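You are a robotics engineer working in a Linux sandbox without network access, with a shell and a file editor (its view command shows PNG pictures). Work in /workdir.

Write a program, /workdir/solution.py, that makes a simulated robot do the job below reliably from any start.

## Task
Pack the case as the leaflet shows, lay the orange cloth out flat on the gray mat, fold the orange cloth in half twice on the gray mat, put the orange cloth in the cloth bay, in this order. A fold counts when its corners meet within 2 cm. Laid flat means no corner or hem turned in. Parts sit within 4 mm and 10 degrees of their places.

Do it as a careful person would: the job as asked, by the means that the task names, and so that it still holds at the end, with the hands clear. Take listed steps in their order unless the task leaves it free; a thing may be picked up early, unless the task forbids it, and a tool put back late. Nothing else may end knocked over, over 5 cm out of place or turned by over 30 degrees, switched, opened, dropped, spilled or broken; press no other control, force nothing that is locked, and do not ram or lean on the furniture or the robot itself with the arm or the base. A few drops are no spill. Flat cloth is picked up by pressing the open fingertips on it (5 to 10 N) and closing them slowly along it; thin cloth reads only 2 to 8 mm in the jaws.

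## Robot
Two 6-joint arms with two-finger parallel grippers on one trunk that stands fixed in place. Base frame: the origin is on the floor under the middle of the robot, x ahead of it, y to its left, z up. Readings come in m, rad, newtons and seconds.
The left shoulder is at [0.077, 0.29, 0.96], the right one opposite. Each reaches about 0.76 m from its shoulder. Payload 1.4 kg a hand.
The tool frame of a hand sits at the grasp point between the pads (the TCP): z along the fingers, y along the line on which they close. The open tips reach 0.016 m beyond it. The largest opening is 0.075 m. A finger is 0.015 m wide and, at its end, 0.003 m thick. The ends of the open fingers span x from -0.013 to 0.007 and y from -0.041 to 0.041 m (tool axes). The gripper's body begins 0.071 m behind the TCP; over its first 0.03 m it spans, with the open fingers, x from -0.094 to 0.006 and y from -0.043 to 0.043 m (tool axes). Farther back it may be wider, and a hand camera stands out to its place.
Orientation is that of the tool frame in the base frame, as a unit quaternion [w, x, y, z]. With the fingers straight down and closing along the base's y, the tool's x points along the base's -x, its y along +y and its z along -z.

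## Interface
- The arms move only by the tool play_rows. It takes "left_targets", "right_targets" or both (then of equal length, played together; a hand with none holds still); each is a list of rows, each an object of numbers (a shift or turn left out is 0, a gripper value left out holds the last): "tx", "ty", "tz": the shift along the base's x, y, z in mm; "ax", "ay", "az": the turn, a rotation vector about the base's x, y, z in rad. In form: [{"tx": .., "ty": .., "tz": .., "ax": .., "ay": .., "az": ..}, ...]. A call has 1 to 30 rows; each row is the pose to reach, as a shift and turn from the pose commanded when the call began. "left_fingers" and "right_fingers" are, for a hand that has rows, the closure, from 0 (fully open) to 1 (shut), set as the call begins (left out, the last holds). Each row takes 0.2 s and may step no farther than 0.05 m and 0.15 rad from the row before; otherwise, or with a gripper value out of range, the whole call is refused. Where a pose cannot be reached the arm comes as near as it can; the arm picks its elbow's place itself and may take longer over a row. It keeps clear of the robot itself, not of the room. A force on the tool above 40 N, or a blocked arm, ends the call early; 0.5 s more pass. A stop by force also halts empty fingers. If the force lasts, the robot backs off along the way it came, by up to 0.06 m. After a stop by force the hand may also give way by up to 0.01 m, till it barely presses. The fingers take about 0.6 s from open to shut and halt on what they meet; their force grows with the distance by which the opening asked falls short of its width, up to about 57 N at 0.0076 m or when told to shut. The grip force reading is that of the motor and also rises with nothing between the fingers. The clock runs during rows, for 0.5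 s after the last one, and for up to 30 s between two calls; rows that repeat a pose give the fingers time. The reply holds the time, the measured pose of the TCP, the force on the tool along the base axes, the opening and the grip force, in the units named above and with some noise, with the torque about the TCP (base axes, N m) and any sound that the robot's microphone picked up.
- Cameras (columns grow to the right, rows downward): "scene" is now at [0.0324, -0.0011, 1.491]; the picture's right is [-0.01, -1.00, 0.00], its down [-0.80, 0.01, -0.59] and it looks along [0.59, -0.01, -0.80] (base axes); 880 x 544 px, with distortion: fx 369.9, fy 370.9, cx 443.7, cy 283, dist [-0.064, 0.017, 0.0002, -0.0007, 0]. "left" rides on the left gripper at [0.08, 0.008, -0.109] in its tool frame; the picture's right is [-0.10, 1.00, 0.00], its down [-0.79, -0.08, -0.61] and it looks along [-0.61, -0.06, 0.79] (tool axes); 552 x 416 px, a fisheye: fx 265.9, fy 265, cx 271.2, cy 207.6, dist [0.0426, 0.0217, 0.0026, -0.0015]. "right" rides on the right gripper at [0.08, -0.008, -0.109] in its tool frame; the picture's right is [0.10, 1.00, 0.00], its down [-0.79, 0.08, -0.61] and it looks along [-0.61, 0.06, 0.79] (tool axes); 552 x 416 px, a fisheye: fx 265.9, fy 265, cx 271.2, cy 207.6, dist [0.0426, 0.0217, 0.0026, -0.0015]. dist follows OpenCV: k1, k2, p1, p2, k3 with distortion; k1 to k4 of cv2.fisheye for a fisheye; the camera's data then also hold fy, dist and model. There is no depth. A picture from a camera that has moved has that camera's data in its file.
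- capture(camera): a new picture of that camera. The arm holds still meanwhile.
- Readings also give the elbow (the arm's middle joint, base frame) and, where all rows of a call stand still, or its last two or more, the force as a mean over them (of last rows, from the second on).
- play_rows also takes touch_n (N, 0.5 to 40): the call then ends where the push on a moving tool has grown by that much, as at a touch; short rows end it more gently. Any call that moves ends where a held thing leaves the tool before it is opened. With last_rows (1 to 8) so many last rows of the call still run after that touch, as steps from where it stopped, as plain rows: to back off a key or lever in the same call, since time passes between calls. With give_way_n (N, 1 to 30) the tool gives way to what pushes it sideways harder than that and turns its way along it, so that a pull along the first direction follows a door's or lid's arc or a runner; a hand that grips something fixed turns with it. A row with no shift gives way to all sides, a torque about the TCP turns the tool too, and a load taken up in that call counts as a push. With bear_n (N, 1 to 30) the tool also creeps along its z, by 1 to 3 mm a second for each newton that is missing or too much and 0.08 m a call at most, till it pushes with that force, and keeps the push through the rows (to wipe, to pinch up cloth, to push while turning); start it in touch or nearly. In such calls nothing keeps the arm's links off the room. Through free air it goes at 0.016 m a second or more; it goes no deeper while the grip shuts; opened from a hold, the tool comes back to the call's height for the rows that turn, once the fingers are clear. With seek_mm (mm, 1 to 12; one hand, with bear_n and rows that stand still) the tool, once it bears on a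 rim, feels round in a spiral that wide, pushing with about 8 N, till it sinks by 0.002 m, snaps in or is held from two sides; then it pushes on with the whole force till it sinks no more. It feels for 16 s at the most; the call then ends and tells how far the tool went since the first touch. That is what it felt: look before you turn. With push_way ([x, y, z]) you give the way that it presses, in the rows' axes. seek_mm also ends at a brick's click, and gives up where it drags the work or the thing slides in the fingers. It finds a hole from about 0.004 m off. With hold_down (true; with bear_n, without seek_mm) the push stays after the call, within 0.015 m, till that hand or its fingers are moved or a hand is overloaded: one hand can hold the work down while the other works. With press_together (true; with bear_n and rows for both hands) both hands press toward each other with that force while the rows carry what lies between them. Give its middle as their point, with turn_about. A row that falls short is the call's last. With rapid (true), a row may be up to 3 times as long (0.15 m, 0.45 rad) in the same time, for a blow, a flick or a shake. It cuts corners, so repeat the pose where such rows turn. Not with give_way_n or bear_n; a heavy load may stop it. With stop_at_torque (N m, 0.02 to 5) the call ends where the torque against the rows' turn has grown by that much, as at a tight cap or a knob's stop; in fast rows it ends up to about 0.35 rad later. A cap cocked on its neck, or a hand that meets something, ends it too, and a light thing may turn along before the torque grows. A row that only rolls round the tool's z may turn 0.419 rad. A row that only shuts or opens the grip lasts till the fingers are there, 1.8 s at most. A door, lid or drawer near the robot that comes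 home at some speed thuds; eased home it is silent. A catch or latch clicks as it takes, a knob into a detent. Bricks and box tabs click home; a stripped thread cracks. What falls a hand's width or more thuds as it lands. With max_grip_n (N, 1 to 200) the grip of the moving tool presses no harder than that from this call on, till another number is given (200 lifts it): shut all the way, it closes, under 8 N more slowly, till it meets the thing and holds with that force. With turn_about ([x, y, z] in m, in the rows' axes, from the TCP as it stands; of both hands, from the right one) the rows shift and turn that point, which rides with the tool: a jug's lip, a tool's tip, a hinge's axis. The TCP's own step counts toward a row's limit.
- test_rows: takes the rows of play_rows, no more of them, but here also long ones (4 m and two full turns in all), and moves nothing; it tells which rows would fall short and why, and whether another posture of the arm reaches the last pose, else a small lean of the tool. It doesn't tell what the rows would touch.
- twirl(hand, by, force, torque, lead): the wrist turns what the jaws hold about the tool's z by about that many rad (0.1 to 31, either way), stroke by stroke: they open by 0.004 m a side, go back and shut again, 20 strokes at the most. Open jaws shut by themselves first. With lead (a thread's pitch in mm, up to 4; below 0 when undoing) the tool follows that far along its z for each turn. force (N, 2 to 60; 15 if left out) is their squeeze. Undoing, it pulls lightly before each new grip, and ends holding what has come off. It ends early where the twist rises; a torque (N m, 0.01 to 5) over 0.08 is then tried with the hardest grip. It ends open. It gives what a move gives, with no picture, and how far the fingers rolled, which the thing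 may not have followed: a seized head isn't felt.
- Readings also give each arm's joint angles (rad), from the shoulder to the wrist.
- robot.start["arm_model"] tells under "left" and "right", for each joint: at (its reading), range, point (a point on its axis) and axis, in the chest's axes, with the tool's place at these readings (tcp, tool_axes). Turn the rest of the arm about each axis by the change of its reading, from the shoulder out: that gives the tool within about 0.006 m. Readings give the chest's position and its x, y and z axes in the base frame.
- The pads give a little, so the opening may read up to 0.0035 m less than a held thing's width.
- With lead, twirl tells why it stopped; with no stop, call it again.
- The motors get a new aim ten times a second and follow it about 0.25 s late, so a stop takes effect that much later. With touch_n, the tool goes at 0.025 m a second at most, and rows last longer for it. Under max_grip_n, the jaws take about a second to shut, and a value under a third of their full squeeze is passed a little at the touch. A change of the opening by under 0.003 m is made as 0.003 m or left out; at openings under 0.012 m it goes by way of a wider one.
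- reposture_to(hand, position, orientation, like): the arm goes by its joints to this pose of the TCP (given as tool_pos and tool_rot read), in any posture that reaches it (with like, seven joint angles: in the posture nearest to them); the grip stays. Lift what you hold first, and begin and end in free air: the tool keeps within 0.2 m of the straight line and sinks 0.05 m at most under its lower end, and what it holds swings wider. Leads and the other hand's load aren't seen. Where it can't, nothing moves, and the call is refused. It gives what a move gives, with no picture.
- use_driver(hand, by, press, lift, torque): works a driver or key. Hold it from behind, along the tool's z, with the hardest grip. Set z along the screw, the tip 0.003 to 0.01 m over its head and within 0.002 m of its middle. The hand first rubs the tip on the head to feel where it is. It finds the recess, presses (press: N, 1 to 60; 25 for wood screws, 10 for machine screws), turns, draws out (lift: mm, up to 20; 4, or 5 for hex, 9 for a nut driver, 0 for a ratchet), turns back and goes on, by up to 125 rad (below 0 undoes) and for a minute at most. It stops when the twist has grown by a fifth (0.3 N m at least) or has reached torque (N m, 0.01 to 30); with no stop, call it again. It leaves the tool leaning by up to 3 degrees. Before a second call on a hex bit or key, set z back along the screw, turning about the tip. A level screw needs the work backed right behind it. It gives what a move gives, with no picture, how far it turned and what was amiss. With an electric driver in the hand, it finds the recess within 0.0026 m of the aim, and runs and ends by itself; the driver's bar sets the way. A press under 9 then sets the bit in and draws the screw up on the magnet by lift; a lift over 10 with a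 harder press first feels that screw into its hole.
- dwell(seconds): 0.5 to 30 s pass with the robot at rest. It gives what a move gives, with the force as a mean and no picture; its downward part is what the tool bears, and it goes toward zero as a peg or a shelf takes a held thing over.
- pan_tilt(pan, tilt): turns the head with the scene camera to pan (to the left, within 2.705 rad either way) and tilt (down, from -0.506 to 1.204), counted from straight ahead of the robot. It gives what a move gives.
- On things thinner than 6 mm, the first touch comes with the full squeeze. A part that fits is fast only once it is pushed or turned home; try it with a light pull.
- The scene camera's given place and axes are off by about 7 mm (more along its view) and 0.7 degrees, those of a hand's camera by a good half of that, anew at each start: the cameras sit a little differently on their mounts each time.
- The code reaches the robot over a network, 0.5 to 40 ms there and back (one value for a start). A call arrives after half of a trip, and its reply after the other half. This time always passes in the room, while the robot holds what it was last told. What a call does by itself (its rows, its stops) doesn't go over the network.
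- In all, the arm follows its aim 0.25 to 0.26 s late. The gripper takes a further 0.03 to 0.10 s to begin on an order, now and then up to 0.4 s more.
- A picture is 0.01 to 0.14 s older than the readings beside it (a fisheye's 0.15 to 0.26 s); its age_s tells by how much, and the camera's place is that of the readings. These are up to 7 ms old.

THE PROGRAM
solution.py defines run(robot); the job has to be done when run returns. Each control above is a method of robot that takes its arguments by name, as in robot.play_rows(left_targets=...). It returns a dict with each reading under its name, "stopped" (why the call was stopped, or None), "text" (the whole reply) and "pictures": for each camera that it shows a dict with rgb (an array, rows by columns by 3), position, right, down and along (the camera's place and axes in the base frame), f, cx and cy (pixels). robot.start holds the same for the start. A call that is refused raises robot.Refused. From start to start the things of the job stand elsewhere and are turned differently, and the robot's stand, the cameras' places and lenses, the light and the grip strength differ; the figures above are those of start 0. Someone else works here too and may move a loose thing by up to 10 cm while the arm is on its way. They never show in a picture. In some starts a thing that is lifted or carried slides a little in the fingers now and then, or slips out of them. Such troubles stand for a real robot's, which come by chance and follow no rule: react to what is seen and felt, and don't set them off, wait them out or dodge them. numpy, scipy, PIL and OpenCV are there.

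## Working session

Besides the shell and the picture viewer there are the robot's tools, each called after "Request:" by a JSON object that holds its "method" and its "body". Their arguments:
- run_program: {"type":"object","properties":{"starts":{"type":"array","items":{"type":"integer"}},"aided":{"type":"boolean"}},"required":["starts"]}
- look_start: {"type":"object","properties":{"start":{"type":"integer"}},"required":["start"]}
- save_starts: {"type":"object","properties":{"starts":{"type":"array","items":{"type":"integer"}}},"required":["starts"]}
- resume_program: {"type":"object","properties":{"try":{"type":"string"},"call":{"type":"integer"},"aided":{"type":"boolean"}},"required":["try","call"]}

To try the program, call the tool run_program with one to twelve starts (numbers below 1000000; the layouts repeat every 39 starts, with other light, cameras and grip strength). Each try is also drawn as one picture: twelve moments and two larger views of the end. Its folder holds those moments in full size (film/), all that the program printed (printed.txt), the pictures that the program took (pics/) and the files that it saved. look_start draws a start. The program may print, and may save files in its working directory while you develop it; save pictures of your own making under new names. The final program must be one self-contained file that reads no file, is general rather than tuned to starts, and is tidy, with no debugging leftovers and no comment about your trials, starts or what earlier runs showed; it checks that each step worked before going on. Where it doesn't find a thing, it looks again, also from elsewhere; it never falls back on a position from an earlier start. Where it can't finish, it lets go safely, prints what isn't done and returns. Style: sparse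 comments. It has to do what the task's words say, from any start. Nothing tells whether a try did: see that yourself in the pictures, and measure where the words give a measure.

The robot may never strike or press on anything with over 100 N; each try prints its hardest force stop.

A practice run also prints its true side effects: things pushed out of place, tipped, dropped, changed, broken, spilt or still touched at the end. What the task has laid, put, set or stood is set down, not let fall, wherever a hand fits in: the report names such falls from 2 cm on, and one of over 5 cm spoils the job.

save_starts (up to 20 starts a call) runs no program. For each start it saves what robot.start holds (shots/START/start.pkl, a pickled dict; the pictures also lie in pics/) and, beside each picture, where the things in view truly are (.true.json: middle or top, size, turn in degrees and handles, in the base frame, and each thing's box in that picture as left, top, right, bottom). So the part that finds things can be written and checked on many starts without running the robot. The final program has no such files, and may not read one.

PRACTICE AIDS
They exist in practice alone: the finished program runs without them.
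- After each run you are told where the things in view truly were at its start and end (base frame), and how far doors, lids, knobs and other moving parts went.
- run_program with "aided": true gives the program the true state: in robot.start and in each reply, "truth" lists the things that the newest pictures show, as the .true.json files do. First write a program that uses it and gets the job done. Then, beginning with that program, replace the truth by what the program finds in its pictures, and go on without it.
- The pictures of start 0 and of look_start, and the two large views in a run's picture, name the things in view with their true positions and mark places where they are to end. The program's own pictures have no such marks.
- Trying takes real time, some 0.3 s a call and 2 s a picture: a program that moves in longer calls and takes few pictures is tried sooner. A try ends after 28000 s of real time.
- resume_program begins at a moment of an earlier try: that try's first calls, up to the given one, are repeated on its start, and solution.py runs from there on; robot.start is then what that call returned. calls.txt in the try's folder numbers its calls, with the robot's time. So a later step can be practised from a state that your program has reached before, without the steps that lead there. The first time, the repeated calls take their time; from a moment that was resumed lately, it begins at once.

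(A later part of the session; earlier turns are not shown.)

```bash
cd /workdir && cat src/l_fold.py src/m_main.py | cut -c1-200 | grep -v '# DEV$'; tail -42 src/j_cloth.py | grep -v '# DEV$'
```

```text
STEPS = 60
DOUBLING = np.array([(-0.02, 0, 0.22), (0.04, 0, 0.188), (0.1, 0, 0.158), (0.144, 0, 0.125), (0.137, 0, 0.099),
                     (0.107, 0, 0.079), (0.066, 0, 0.052), (0.017, 0, 0.02), (0.013, 0, 0.002)])
DRAWING = np.array([(-0.024, 0.195, 0.005), (-0.016, 0.16, 0.045), (-0.008, 0.12, 0.055), (0.007, 0.04, 0.045),
                    (0.017, -0.02, 0.018), (0.022, -0.048, 0.005)])
PAIR_BITE, STACK_BITE, LEEWAY, TRAIL, LOWER_HALF = 0.036, 0.025, 0.007, 0.7, 0.125
# How thick two and four layers are taken to be, at the first try to grip them and at the next ones.
PAIR, STACK = (0.0009, 0.0016, 0.0003), (0.005, 0.0045, 0.0032, 0.002)
# The shortest and the longest that the right, far, left and near sides of a true fold are.
HALVED = np.array([(0.11, 0.256, 0.11, 0.252), (0.141, 0.283, 0.141, 0.276)])
QUARTERED = np.array([(0.121, 0.112, 0.108, 0.1215), (0.15, 0.146, 0.146, 0.143)])


def is_folded(outline, bounds, share):
    """Whether the outline has such sides; layers whose corners miss each other by 2 cm make one of them 1 cm longer."""
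    quad = outline.quad()
    return bool(quad and np.all(np.clip(sides_of(quad), *bounds) == sides_of(quad))
                and abs(outline.area / SIDE ** 2 / share - 1) < 0.11 and outline.on_mat(0.012))


class Folder:
    """Folds the flat cloth twice and puts it in its bay. A quad's corners count from the near right one."""

    def __init__(self, hands):
        self.hands, self.rig, self.room = hands, hands.rig, hands.room
        self.bay = apply(hands.site.poses["case"], vec(*BAY, BAY_Z))
        self.pair = self.stack = None

    def halving(self, quad):
        """Both hands lift the cloth by its near hem, trail its far half on the mat and come back over that."""
        grips = {self.rig.left: Grip(quad[3], True), self.rig.right: Grip(quad[0], False)}
        x, y, _ = self.hands.mat
        middle = vec(max(0.305, x - 0.135), np.clip(0.07, y - 0.05, y + 0.045), TABLE_Z)
        routes, turns = {}, {}
        for arm, grip in grips.items():
            hem = middle + (0, arm.side * (SIDE / 2 - FROM_SIDE - 0.003), 0.002)
            routes[arm] = [*curve(grip.point, hem - (0.04, 0, 0), 0.245, RISING), *(hem + DOUBLING)]
            shares = np.minimum(np.arange(len(routes[arm])) / 4, 1)
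            turns[arm] = shares * wrap(-arm.side * np.pi / 2 - heading_of(grip.along))
        return Handling(self.room, routes, {arm: heading_of(grip.into) for arm, grip in grips.items()}, turns,
                        slides={arm: vec(-0.02, 0, 0) for arm in grips}, slack=0.2)

    def misses(self, fold, reach):
        """How far each hand's landing is from its place over the corner under it, and whether both are seen."""
        corners, misses = Outline(self.rig.scene(), self.hands.site).corners, {}
        for arm, route in fold.routes.items():
            expected = route[-1] + (-DOUBLING[-1, 0], arm.side * FROM_SIDE, 0)
            seen = [(corner.point - expected) * (1, 1, 0) for corner in corners if corner.flaw < 2
                    and corner.inward @ vec(1, -arm.side, 0) > 1.2 and norm(corner.point - expected) < reach]
            if seen:
                misses[arm] = min(seen, key=norm)
        left, right = (misses.get(arm, sum(misses.values(), np.zeros(3))) for arm in fold.arms)
        excess = vec(0, max(left[1] - right[1] - 0.003, 0) / 2, 0)
        return dict(zip(fold.arms, (left - excess, right + excess))), len(misses) == 2

    def halve(self, fold):
        """The trailing corners slide back as the cloth doubles over, so they are looked at before that and after it."""
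        hands, turn = self.hands, fold.count - 5
        self.pair, self.stack = itertools.cycle(PAIR), itertools.cycle(STACK)
        hands.pinch(fold)
        hands.carry(fold, 1, 5, 0.03)
        for again in (True, True, False):
            hands.carry(fold, 6, turn, 0.03)
            misses, sound = self.misses(fold, 0.06)
            if sound or not again:
                break
            self.rig.play(self.rig.lines(fold.poses(range(turn, 4, -1), 0.015 * UP), rest=2))
        fold.shift(misses)
        hands.carry(fold, turn + 1, turn + 2, 0.015)
        fold.shift({arm: np.clip(miss, -0.016, 0.016) for arm, miss in self.misses(fold, 0.03)[0].items()})
        hands.carry(fold, turn + 3, step=0.015)
        hands.open_out(fold, -1, {arm: vec(-1, 0, 0) for arm in fold.arms})
        hands.withdraw(fold)

    @staticmethod
    def across(quad, right, left):
        """Points of the right and the left side, this far from their near corners."""
        near_right, far_right, far_left, near_left = (corner.point for corner in quad)
        return near_right + right * unit(far_right - near_right), near_left + left * unit(far_left - near_left)

    def quartering(self, quad):
        """The left hand takes both layers of the right side over to the left one, with its fingertips trailing."""
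        arm, (start, end) = self.rig.left, self.across(quad, 0.061, 0.061)
        into = unit(end - start)
        route = curve(start + PAIR_BITE * into, end - (PAIR_BITE - 0.008) * into + 0.008 * UP, 0.095, TURNING)
        dips = np.outer((0, 0, 0.2, 0.5, 0.8, 1, 1, 1), TRAIL * into)
        fold = Handling(self.room, {arm: route}, {arm: heading_of(into)}, slides={arm: 0.05 * into + 0.004 * UP},
                        opening=PAIR_BITE + LEEWAY, slack=0.15, dips=dips)
        fold.into, fold.corner = into, quad[3].point
        return fold

    def extent(self, fold):
        """Where the cloth begins and ends along its near side, counted from the corner that stays."""
        rim = Outline(self.rig.scene(), self.hands.site).rim - fold.corner
        strip = rim[np.abs(rim @ np.cross(fold.into, UP) - 0.019) < 0.011] @ fold.into
        ends = [np.median(end) if len(end) else 0.0 for end in (strip[strip < -0.06], strip[strip > -0.03])]
        return ends

    def quarter(self, fold):
        """Turns the side over, then draws it on till the crease has rolled to the middle."""
        hands = self.hands
        hands.plough(fold, next(self.pair), 2.0, thickest=0.0058)
        hands.carry(fold, 1, 4, 0.02)
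        crease, hem = self.extent(fold)
        if hem - crease > 0.19:
            self.rig.play(self.rig.lines(fold.poses([3, 2, 1, 0]), 0.02))
            hands.open_out(fold, 0, {self.rig.left: -fold.into})
            hands.withdraw(fold, 0)
            raise Setback("the lower layer stayed behind")
        fold.shift({self.rig.left: 0.012 * UP})
        hands.carry(fold, 5, step=0.02)
        for _ in range(3):
            surplus = hem - self.extent(fold)[0] - LOWER_HALF
            if not 0.001 < surplus < 0.03:
                break
            fold.shift({self.rig.left: min(1.8 * surplus, 0.016) * fold.into})
            hands.carry(fold, fold.count - 1, step=0.01)
        fold.shift({self.rig.left: -0.012 * UP})
        hands.carry(fold, fold.count - 1, step=0.01)
        hands.sweep(fold)
        hands.withdraw(fold)

    def pat(self, quad):
        """Presses the stack's open corner flat."""
        arm, point = self.rig.left, quad[3].point + 0.026 * quad[3].inward
        pat = Handling(self.room, {arm: [point]}, {arm: heading_of(quad[3].inward) + np.pi / 2}, opening=0.02, slack=0.8)
        if pat.feasible:
            self.hands.press(pat, PINCH_N)
            self.hands.withdraw(pat)

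    def stowing(self, quad):
        """The right hand takes the stack by its last crease and draws it over the case's wall, so that it never hangs."""
        arm, crease = self.rig.right, self.across(quad, 0.085, 0.085)[0]
        into = unit(quad[3].point + quad[2].point - quad[1].point - quad[0].point)
        grip = crease + STACK_BITE * into
        route = [grip, grip + 0.014 * UP, *apply(self.hands.site.poses["case"], DRAWING + (*BAY, BAY_Z))]
        turns = np.clip(np.arange(len(route)) - 1, 0, 1) * wrap(np.pi / 2 - heading_of(into))
        stow = Handling(self.room, {arm: route}, {arm: heading_of(into)}, {arm: turns},
                        opening=STACK_BITE + LEEWAY, slack=0.2)
        stow.into, stow.corner = into, quad[3].point + 0.036 * quad[3].inward
        return stow

    def stow(self, stow):
        hands = self.hands
        hands.plough(stow, next(self.stack), 6.0, stow.corner)
        hands.carry(stow, 1, 3, 0.02)
        hands.carry(stow, 4, step=0.02)
        hands.open_out(stow, -1, {self.rig.right: vec(0, -1, 0)})
        hands.withdraw(stow)

    def stowed(self):
        """Whether the folded cloth lies inside its bay; its upper layers seem to reach farther from the camera."""
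        self.rig.park([self.rig.right])
        self.rig.face(self.bay)
        outline = Outline(self.rig.scene(), self.hands.site, BAY_Z + 0.004)
        if outline.area < 0.2 * SIDE ** 2:
            return False
        own = apply(inverse(self.hands.site.poses["case"]), outline.rim)[:, :2] - BAY
        quad = outline.quad()
        inside = np.all((own > -BAY_HALF - 0.004) & (own < BAY_HALF + (0.012, 0.004)))
        return bool(inside and quad and sides_of(quad)[3] < 0.143)


class ClothJob:
    """Takes the cloth from a heap to its bay; each step is chosen by how the cloth is seen to lie."""

    def __init__(self, rig, bodies):
        self.hands = Hands(rig, bodies)
        self.spreader, self.folder = Spreader(self.hands), Folder(self.hands)
        self.folds, self.patted = 0, False

    def step(self):
        """Tells whether the cloth is stowed."""
        outline, folder, folds = self.hands.survey(), self.folder, self.folds
        quad = outline.quad()
        if folds == 2 and quad and not self.patted and outline.area < 0.3 * SIDE ** 2:
            self.patted = True
            folder.pat(quad)
            return False
        if folds == 2 and is_folded(outline, QUARTERED, 0.25) and (stow := folder.stowing(quad)).feasible:
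            folder.stow(stow)
            return folder.stowed()
        if folds and is_folded(outline, HALVED, 0.49) and (fold := folder.quartering(quad)).feasible:
            self.folds, self.patted = 2, False
            folder.quarter(fold)
            return False
        self.folds = 0
        if folds and outline.area < 0.7 * SIDE ** 2:
            print("The fold is not true; starting over.")
            self.spreader.areas, self.spreader.tucks = [], 0
            self.spreader.begin([corner.point for corner in quad[1:3]] if quad else (), 4.0)
            if outline.area < 0.4 * SIDE ** 2:
                self.spreader.fetch(outline, quad[3:] if quad else [])
                return False
        ready = is_flat(outline) and (fold := folder.halving(quad)).feasible
        if self.spreader.touch_up(outline, not ready):
            return False
        if ready:
            self.folds = 1
            folder.halve(fold)
        else:
            self.spreader.rearrange(outline)
        return False

    def do(self):
        hands, setbacks = self.hands, 0
        hands.stand_by(hands.arms)
        for _ in range(STEPS):
            try:
                if self.step():
                    return
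                setbacks = 0
            except (Setback, Unfinished) as setback:
                print("Trying again:", setback)
                hands.clear()
                if (setbacks := setbacks + 1) > 7:
                    break
        raise Unfinished("the cloth is not folded and stowed")


def run(robot):
    rig, packer, job = Rig(robot), None, None
    try:
        views = rig.calibrate()
        packer = Packer(rig)
        packer.do(views)
        rig.park([rig.right], OPEN)
        job = ClothJob(rig, [part.body()[::3] for part in packer.parts])
        job.do()
        print("The case is packed and the cloth lies folded in its bay.")
    except (Setback, Unfinished, robot.Refused) as reason:
        loose = [row[0] for step in LEAFLET for row in step] if packer is None else [
            part.name for part in packer.parts if not part.packed]
        print("Stopped: %s. Not done: %sthe cloth." % (reason, "".join("the %s, " % name for name in loose)))
        with contextlib.suppress(Setback, Unfinished, robot.Refused):
            if job:
                job.hands.clear()
            elif packer:
                packer.give_up()
        self.bear(handling, k, [({}, 0), ({}, newtons)])

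    def open_out(self, handling, k, outward, newtons=3.0):
        """Bears down and opens so that the outer fingers alone move, which draws the ridges flat."""
        self.land(handling, k, newtons)
        shifts = {arm: way * handling.opening / 2 for arm, way in outward.items()}
        for share in (0.5, 1):
            step = {arm: shift * share for arm, shift in shifts.items()}
            self.bear(handling, k, [(step, newtons)], handling.opening * share)
        handling.shift(shifts)

    def sweep(self, handling):
        """Lets go of a hem that was turned over, stands the fingers up around its flap and strokes that out."""
        (arm,), rig = handling.arms, self.rig
        ahead, rolled = unit(handling.slides[arm] * (1, 1, 0)), handling.pose(arm, -1)
        aside = rolled[:3, 1] * np.sign(rolled[2, 1]) * (abs(rolled[2, 1]) > 0.2)
        for opening in (0.012, 0.024):
            rig.play(rig.lines({arm: [shifted(rolled, opening / 2 * aside)]}), opening, free=False)
        handling.angles[arm][-1, 2] = 0.0
        rig.play(rig.lines({arm: [handling.pose(arm, -1, 0.004 * ahead * norm(aside) + 0.001 * UP)]}, rest=1), free=False)
        handling.shift(handling.slides)
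        self.carry(handling, handling.count - 1, step=0.01)

    def withdraw(self, handling, k=-1):
        rig, arms = self.rig, handling.arms
        near, far = handling.above(self.room, k, 0.09), handling.above(self.room, k, 0.17, 0.06)
        rig.play(rig.lines({arm: [handling.pose(arm, k, 0.03 * UP), near[arm], far[arm]] for arm in arms}))
        self.stand_by(arms)

    def clear(self):
        """From wherever they stand, the hands set down what they hold and go back."""
        rig = self.rig
        if holding := [arm for arm in self.arms if EMPTY < arm.width < 0.009]:
            with contextlib.suppress(Unfinished):
                rig.play(rig.lines({arm: [shifted(arm.T, min(self.site.floor(arm.at) + 0.035 - arm.at[2], 0) * UP)]
                                    for arm in holding}))
            rig.hold(holding, JAWS)
        self.stand_by(self.arms)
```

```bash
cd /workdir && sed -n '/def plough/,/def land/p' src/j_cloth.py | cut -c1-180; cat mk.sh; ls src; for s in 69 75 70 71 73 74; do echo $s; ls runs/055_start$s/pics | wc -l; done; ls runs/055_start69/pics | head; cat osheet.py
```

```text
    def plough(self, handling, thickness, push, pinned=None, thickest=OPEN):
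        """Takes up all layers at a side: the outer finger, skimming the mat, closes on the inner one at the first point.

        If a point is to be pinned, the other hand bears on it meanwhile, so that the layers don't shift."""
        arm, wide, inward = handling.arms[0], handling.opening, handling.into
        self.check(not handling.feasible and "the cloth is out of reach")
        openings = np.r_[np.linspace(wide, 0.0125, round((wide - 0.0125) / 0.009) + 1), 0]
        stance = handling.angles[arm][0]
        rolls = lowering(stance[0], -inward) * thickness / np.maximum(openings - 0.0015, 0.012)
        stance[2] = rolls[0]
        if pinned is not None:
            handling.assist(self.room, next(other for other in self.arms if other is not arm), pinned)
        handling.shift({arm: -wide / 2 * inward})
        self.press(handling, PINCH_N)
        own = handling.only(arm)
        for opening, stance[2] in zip(openings[1:], rolls[1:]):
            self.bear(own, 0, [({arm: (wide - opening) / 2 * inward}, PINCH_N)], opening, push * inward)
            peek(self, 'closing', handling.arms)  # DEV
        handling.shift({arm: wide / 2 * inward})
        for helper in handling.helpers:
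            peek(self, 'held', handling.arms)  # DEV
            self.withdraw(handling.only(helper))
        handling.arms = [arm]
        self.test_grip(handling, {arm: -inward}, SINGLE, thickest)

    def test_grip(self, handling, outward, thinnest=(EMPTY, EMPTY), thickest=OPEN):
        self.rig.play(self.rig.lines(handling.poses([0], 0.001 * UP), rest=1), free=False)
        for a in handling.arms: log('  shut', a.name, a.width, a.squeeze)  # DEV
        peek(self, 'shut', handling.arms)  # DEV
        if not all(thinnest[bool(arm.squeeze < 35)] < arm.width < thickest for arm in handling.arms):
            self.open_out(handling, 0, outward)
            self.withdraw(handling, 0)
            raise Setback("the cloth was not pinched")

    def carry(self, handling, first=1, last=None, step=0.025, free=True):
        """Follows the routes; after a stop, from the next point on."""
        last = handling.count - 1 if last is None else last
        self.check(not handling.feasible and "the way is out of reach")
        for _ in range(3):
            stopped = self.rig.play(self.rig.lines(handling.poses(range(first, last + 1)), step, 1), free=free)
            for a in handling.arms: log('  carried', a.name, a.width, a.squeeze, 'miss', (gap(handling.pose(a, last), a.T) * 1000).round(1)[:3], 'F', a.force)  # DEV
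            if not stopped:
                return
            nearest = np.argmin(sum(np.linalg.norm(handling.routes[arm] - arm.at, axis=1) for arm in handling.arms))
            first = int(np.clip(nearest + 1, first, last))
        raise Setback(stopped)

    def land(self, handling, k, newtons):
#!/bin/bash
cat /workdir/src/[a-y]_*.py /workdir/devtail.py $1 > /workdir/solution.py; python3 -m py_compile /workdir/solution.py; date
a_geom.py
b_edges.py
c_arm.py
d_parts.py
e_find.py
f_plan.py
g_pack.py
h_pinch.py
i_outline.py
j_cloth.py
k_spread.py
l_fold.py
m_main.py
69
616
75
672
70
472
71
554
73
274
74
502
000_left.json
000_left.png
000_right.json
000_right.png
000_scene.json
000_scene.png
005_scene.json
005_scene.png
008_right.json
008_right.png
# osheet.py out cols size run[:calls] ...  top-down scene views with outline corners and true corners
from ol import *
import re,ast
out,cols,size=sys.argv[1],int(sys.argv[2]),int(sys.argv[3]); ims=[]
for a in sys.argv[4:]:
    run,_,calls=a.partition(':'); run='runs/'+run; V=pickle.load(open(run+'/views.pkl','rb')); site=Site.__new__(Site); site.__dict__.update(V.pop('site')); txt=open(run+'/log.txt').read()
    for n in ([int(c) for c in calls.split(',')] if calls else [n for n in V if not V[n]['fisheye']]):
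        v=unpack_views([V[n]])[0]; o=Outline(v,site); m=re.search(r'\[%d \d+s\].*TRUE open (\S+) top \S+ corners (.*)'%n,txt)
        half=float(os.environ.get('HALF',0.25)); mid=o.middle if 'HALF' in os.environ and o.area>0.001 else None
        im,px=draw(v,site,None if 'NOC' in os.environ else o,size,half,mid,note='%s:%d %s'%(run.split('start')[-1],n,m[1][:4] if m else ''))
        if m:
            for k,c in enumerate(ast.literal_eval(m[2])): p=px(apply(site.poses['mat'],vec(*c)/1000)); cv2.drawMarker(im,p,(0,0,255),0,6); cv2.putText(im,str(k),(p[0]-10,p[1]+12),0,.4,(80,80,255))
        ims.append(im)
    while not calls and len(ims)%cols: ims.append(ims[0]*0)
tile(ims,cols,out)
```

View /workdir/runs/055_start69/film.png

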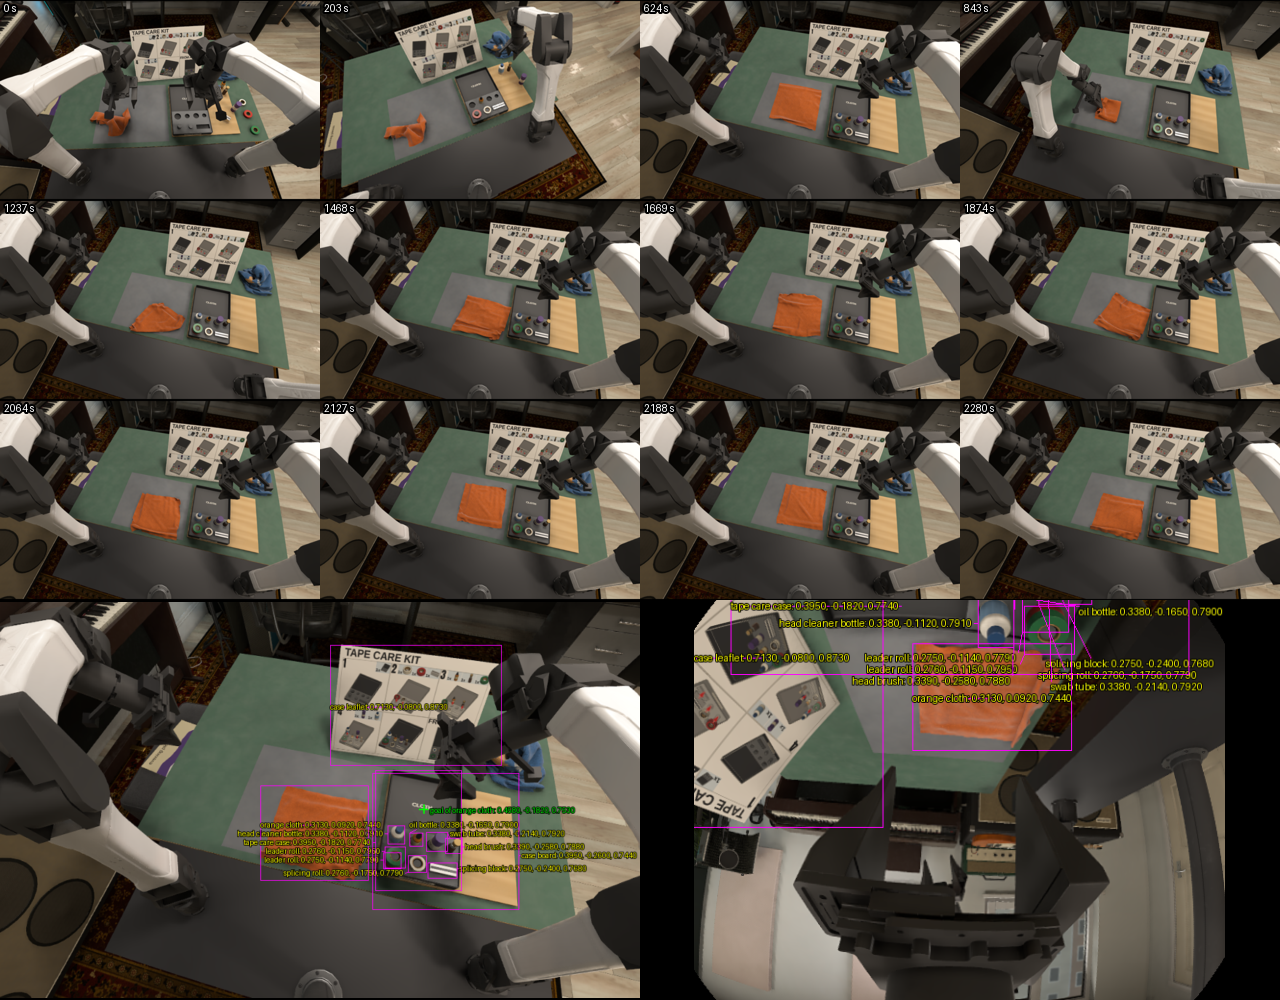

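```bash
cd /workdir && cat runs/055_start69/pics/005_scene.json; echo; ls runs/055_start69/pics | grep scene.png | tr '\n' ' '; sed -n 1,60p src/a_geom.py | head -5; cat devtail.py; cat /tmp/x.py; cat /tmp/full.py
```

```text
{"position": [0.0147, -0.0246, 1.4777], "right": [-0.3763, -0.9265, 0.0], "down": [-0.8327, 0.3382, -0.4385], "along": [0.4063, -0.165, -0.8987], "f": 388.5, "cx": 443.7, "cy": 283.0, "fy": 389.6, "dist": [-0.064, 0.017, 0.0002, -0.0007, 0], "model": "radial", "age_s": 0.029}
000_scene.png 005_scene.png 1002_scene.png 1013_scene.png 1024_scene.png 1046_scene.png 1057_scene.png 1068_scene.png 1079_scene.png 1102_scene.png 1113_scene.png 1124_scene.png 1135_scene.png 1146_scene.png 1157_scene.png 1168_scene.png 1190_scene.png 1212_scene.png 259_scene.png 274_scene.png 302_scene.png 313_scene.png 336_scene.png 347_scene.png 358_scene.png 369_scene.png 380_scene.png 391_scene.png 402_scene.png 413_scene.png 424_scene.png 447_scene.png 470_scene.png 481_scene.png 492_scene.png 494_scene.png 502_scene.png 515_scene.png 517_scene.png 526_scene.png 535_scene.png 551_scene.png 577_scene.png 591_scene.png 605_scene.png 625_scene.png 649_scene.png 662_scene.png 685_scene.png 698_scene.png 712_scene.png 737_scene.png 759_scene.png 770_scene.png 792_scene.png 814_scene.png 826_scene.png 837_scene.png 859_scene.png 881_scene.png 903_scene.png 914_scene.png 936_scene.png 947_scene.png 958_scene.png 980_scene.png """Packs the tape care case, then spreads, folds and stows the orange cloth."""
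import contextlib
import copy
import itertools
import re

# ---- dev only ----
import pickle, time as _time, traceback, os
_LOG=open('log.txt','w')
_now=[0.0,0]
def log(*a):
    _LOG.write('[%d %.0fs] '%(_now[1],_now[0])+' '.join(np.array2string(x,precision=4,suppress_small=True,max_line_width=250) if isinstance(x,np.ndarray) else ('%.4f'%x if isinstance(x,float) else str(x)) for x in a)+'\n'); _LOG.flush()
KEEP=False
class Tap:
    def __init__(s,robot):
        s.r=robot; s.start=robot.start; s.Refused=robot.Refused; s.rec=[]; s.truth=robot.start.get('truth'); s.hook=None
    def __getattr__(s,n):
        f=getattr(s.r,n)
        def g(**k):
            _now[1]+=1
            r=f(**k); _now[0]=r.get('time',_now[0])
            if r.get('truth'): s.truth=r['truth']
            if r.get('stopped'): log('  STOP',r['stopped'][:250])
            for l in r.get('text','').split('\n'):
                if 'as far as the arm' in l and n!='test_rows': log('  SHORT',l[:200])
            s.rec.append((n,k,r if KEEP else {a:b for a,b in r.items() if a!='pictures'})); return r
        return g
def checkpoint(name,rig,**extra):
    rb=rig.robot; rig.robot=None
    try: pickle.dump((_now[1],dict(site=rig.site.__dict__,fix=rig.scene_fix,arms={n:{k:v for k,v in a.__dict__.items() if k!='chain'} for n,a in rig.arms.items()},start=rb.start0 if 'start0' in rb.__dict__ else rb.start,extra=extra)),open('cp_%s.pkl'%name,'wb'))
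    finally: rig.robot=rb
    log('checkpoint',name,'call',_now[1])
def restore(robot,path):
    n,d=pickle.load(open(path,'rb')); now=robot.start; robot.start=d['start']; robot.start0=d['start']; rig=Rig(robot); _now[1]=n
    rig.site=Site.__new__(Site); rig.site.__dict__.update(d['site']); rig.scene_fix=d['fix']
    for k,a in rig.arms.items():
        a.__dict__.update(d['arms'][k])
        if 'aimed' not in d['arms'][k]: a.rest_at(a.command)
    return rig,d['extra']
_V={}; _look=Rig.look; _scene=Rig.scene
def _keep(rig,v):
    d=pack_views([v])[0]; d['rgb']=cv2.imencode('.jpg',d['rgb'],[1,95])[1].tobytes(); d['blind']=np.packbits(d['blind']); _V[_now[1]]=d; _V['site']=rig.site.__dict__; return v
Rig.look=lambda self,*a,**k:_keep(self,_look(self,*a,**k))
Rig.scene=lambda self,*a,**k:_keep(self,_scene(self,*a,**k))
MAIN=run
def run(robot):
    robot=Tap(robot); t=_time.time()
    try: experiment(robot)
    except DevStop: log("DEVSTOP")
    except Exception:
        log(traceback.format_exc()); print(traceback.format_exc()[-600:])
    finally:
        log('wall',_time.time()-t); pickle.dump((robot.start,robot.rec),open('rec.pkl','wb')); pickle.dump(_V,open('views.pkl','wb'))
def pack_views(views): return [{k:v for k,v in w.__dict__.items() if k not in ('_tones','shades')} for w in views]
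def unpack_views(ds):
    out=[]
    for d in ds:
        v=View.__new__(View); v.__dict__.update(d); v._tones={}; v.shades=None; out.append(v)
        if isinstance(v.rgb,bytes): v.rgb=cv2.imdecode(np.frombuffer(v.rgb,np.uint8),1); v.blind=np.unpackbits(v.blind)[:v.height*v.width].reshape(v.height,v.width)>0
    return out
START=int(os.path.basename(os.getcwd()).split('start')[-1]) if 'start' in os.path.basename(os.getcwd()) else -1
def quick(robot):
    """calibration from the 008 runs, without the tour"""
    if not os.path.exists('/workdir/runs/008_start%d/cp_cal.pkl'%START):
        rig=Rig(robot); rig.calibrate(); T0[0]=_now[0]; return rig
    n,d=pickle.load(open('/workdir/runs/008_start%d/cp_cal.pkl'%START,'rb')); rig=Rig(robot)
    rig.site=Site.__new__(Site); rig.site.__dict__.update(d['site']); rig.scene_fix=d['fix']
    for k,a in rig.arms.items():
        for key in ('errors','cov','mount'): setattr(a,key,d['arms'][k][key])
    rig.go({arm: shifted(arm.T, (0, 0, max(0.0, 0.97 - arm.at[2]))) for arm in rig.arms.values()}, OPEN)
    rig.park(rig.arms.values()); rig.face(apply(rig.site.poses['mat'],(0,-0.06,TABLE_Z)))
    return rig
def true_cloth(rig,note=''):
    T=rig.robot.truth; m=[t for t in rig.robot.start.get('truth',T) if t['name']=='gray mat'][0]['top']
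    c=[t for t in T if t['name']=='orange cloth']
    if not c: log(note,'cloth not in truth'); return None,None
    c=c[0]; own=np.array(c['own_corners'])-(m[0],m[1],0)
    log(note,'TRUE open',c['lies_open'],'top',c['top_z'],'corners',(own-(0,0,TABLE_Z)).round(3).__mul__(1000).astype(int).tolist())
    D=np.sort(np.linalg.norm(own[:,None]-own,axis=2)[np.triu_indices(4,1)])
    if D[1]<0.06: log(note,'MEET',(D[D<0.1]*1000).round(1))
    M=rig.site.poses['mat']
    return apply(M,own),apply(M,np.array(c['centre'])-(m[0],m[1],0))
PICS=0
HOOK=None
def peek(H,note,arms=()):
    if PICS and (PICS is True or PICS==1 or note in PICS):
        H.rig.scene(); true_cloth(H.rig,note)
        for a in arms: H.rig.robot.capture(camera=a.name)

class DevStop(Exception): pass
def DEVSTOP(): raise DevStop()
T0=[0.0]; LIMIT=420
def packed_bodies(rig):
    P=Packer(rig); return [p.body(P.goal(p))[::3] for p in P.parts]

def thaw(robot,n):
    """go on from a resumed moment that has no checkpoint"""
    _,d=pickle.load(open('/workdir/runs/008_start%d/cp_cal.pkl'%START,'rb')); robot.start=d['start']; robot.start0=d['start']; rig=Rig(robot); _now[1]=n
    rig.site=Site.__new__(Site); rig.site.__dict__.update(d['site']); rig.scene_fix=d['fix']
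    r=robot.dwell(seconds=0.5); T0[0]=_now[0]
    for k,a in rig.arms.items():
        for key in ('errors','cov','mount'): setattr(a,key,d['arms'][k][key])
        a.take(r); a.rest_at(a.read)
    return rig
INSPECT=False
def inspect(H,quad):
    if not INSPECT: return
    rig=H.rig; arm=rig.left; c=quad[3].point
    for yaw,lean,off in ((0,0,(0.02,-0.02)),(-1.2,0,(0.02,-0.03)),(-0.7,-0.3,(0.01,-0.02))):
        T=nib_poses(c+(*off,0.035),vec(yaw,lean,0))[0]
        if arm.ease(T)<0: log('inspect out of reach',yaw); continue
        rig.go({arm:shifted(T,0.05*UP)},OPEN); rig.move(arm,[T],rest=1); rig.look(arm); log('INSPECT',_now[1],yaw); rig.move(arm,[shifted(T,0.05*UP)])
    H.stand_by([arm])
FORCE_REDO=[]
PICS=('shut','stroked')
LIMIT=600
def experiment(robot):
    rig=quick(robot); ClothJob(rig,packed_bodies(rig)).do(); log('DONE')
PICS=('shut',)
LIMIT=750
def experiment(robot):
    MAIN(robot); log('END')
```

```bash
cd /workdir && cat > tsheet.py <<'E'
# tsheet.py out cols size half RUN_startN[:from-to | :a,b,c] ... top-down scene pictures of tidy runs
import sys,glob,json,cv2,numpy as np,re,os
out,cols,size,half=sys.argv[1],int(sys.argv[2]),int(sys.argv[3]),float(sys.argv[4]); ims=[]
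def top(path,mid,half,size,z=0.741):
    j=json.load(open(path[:-3]+'json')); im=cv2.imread(path)
    g=np.linspace(half,-half,size); X,Y=np.meshgrid(mid[0]+g,mid[1]+g,indexing='ij')
    P=np.dstack([X,Y,np.full_like(X,z)])-j['position']; R=np.array([j['right'],j['down'],j['along']]); c=P@R.T
    x,y=c[...,0]/c[...,2],c[...,1]/c[...,2]; r2=x*x+y*y; k=j['dist']; d=1+k[0]*r2+k[1]*r2*r2
    u=j['f']*(x*d+2*k[2]*x*y+k[3]*(r2+2*x*x))+j['cx']; v=j['fy']*(y*d+k[2]*(r2+2*y*y)+2*k[3]*x*y)+j['cy']
    return cv2.remap(im,u.astype('f4'),v.astype('f4'),cv2.INTER_CUBIC)
for a in sys.argv[5:]:
    run,_,sel=a.partition(':'); fs={int(os.path.basename(f).split('_')[0]):f for f in glob.glob('runs/%s/pics/*_scene.png'%run)}
    ns=sorted(fs)
    if '-' in sel: lo,hi=map(int,sel.split('-')); ns=[n for n in ns if lo<=n<=hi]
    elif sel.startswith('L'): ns=ns[-int(sel[1:]):]
    elif sel: ns=list(map(int,sel.split(',')))
    for n in ns:
        mid=np.array([0.38,0.05])
        if half<0.2:
            w=top(fs[n],(0.38,0),0.45,300).astype(int); m=(w[...,2]>1.6*w[...,1])&(w[...,2]>2.2*w[...,0])&(w[...,2]>90)
            k,l,st,c=cv2.connectedComponentsWithStats(m.astype('u1'))
            if k>1: b=1+np.argmax(st[1:,4]); mid=np.array([0.38+0.45-(st[b,1]+st[b,3]/2)*0.003,0.45-(st[b,0]+st[b,2]/2)*0.003])
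        im=top(fs[n],mid,half,size); cv2.putText(im,'%s:%d'%(run.split('start')[1],n),(3,12),0,.42,(255,255,255)); ims.append(im)
while len(ims)%cols: ims.append(ims[0]*0)
cv2.imwrite(out,np.vstack([np.hstack(ims[i:i+cols]) for i in range(0,len(ims),cols)]))
E
python3 tsheet.py v/a.png 8 220 0.24 055_start69:250-1300
```

```text
(no output)
```

View /workdir/v/a.png

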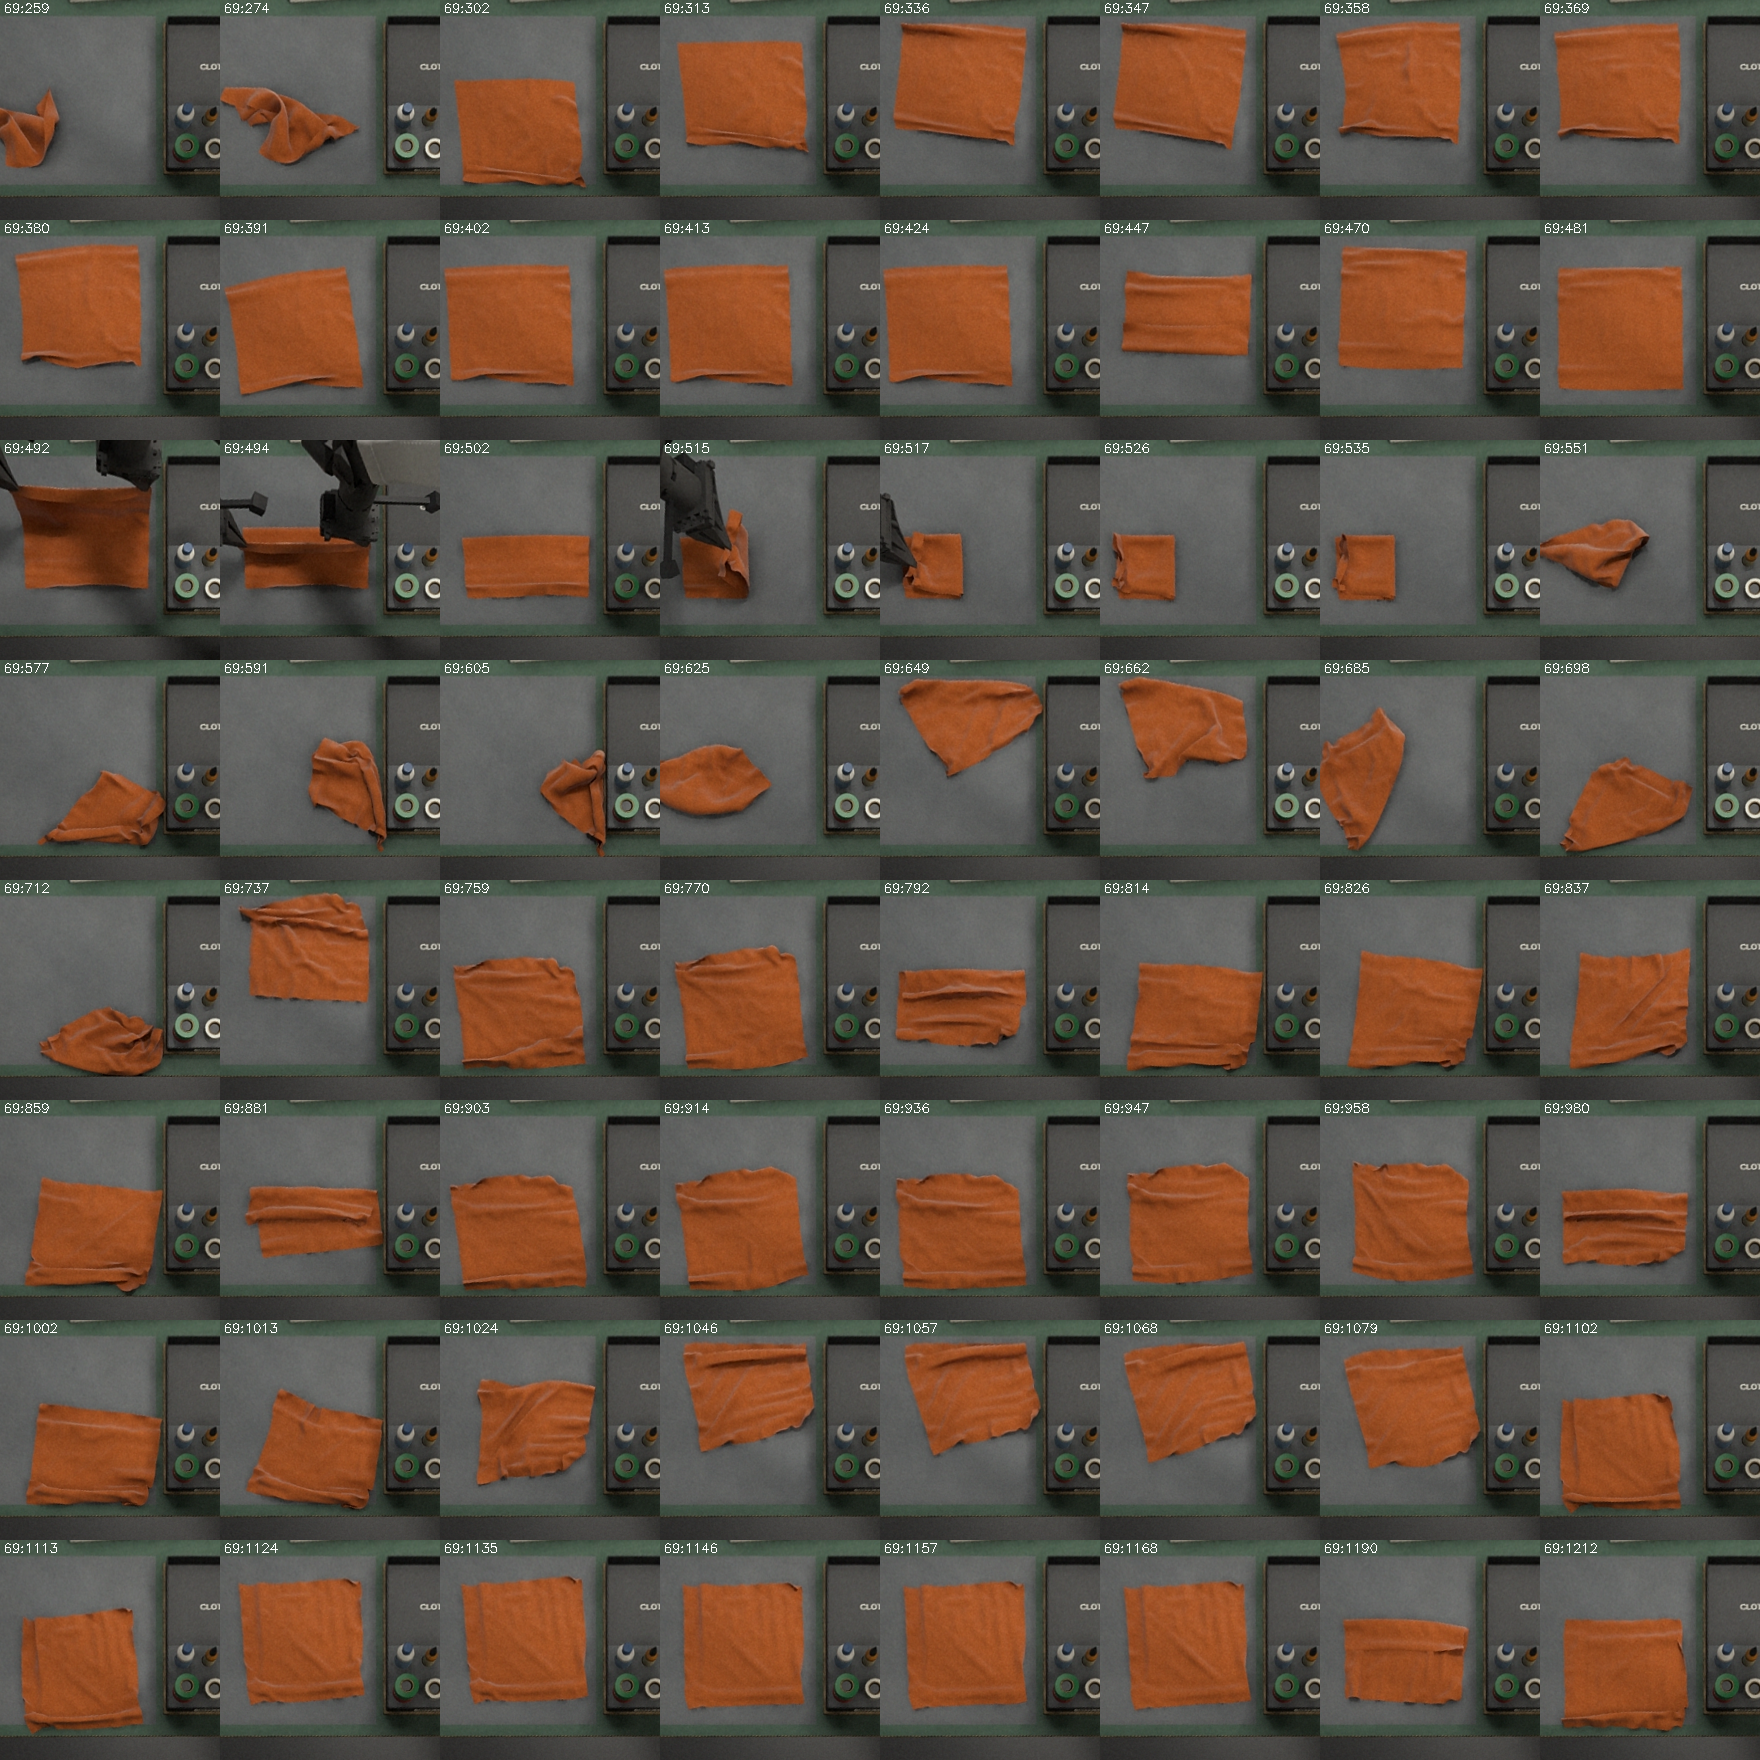

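```bash
cd /workdir && ls runs/055_start75/pics | grep scene.png | wc -l; python3 tsheet.py v/a.png 10 180 0.22 055_start75:300-1400; python3 tsheet.py v/b.png 10 180 0.22 055_start74:250-1400 055_start73:270-1000
```

```text
70
```

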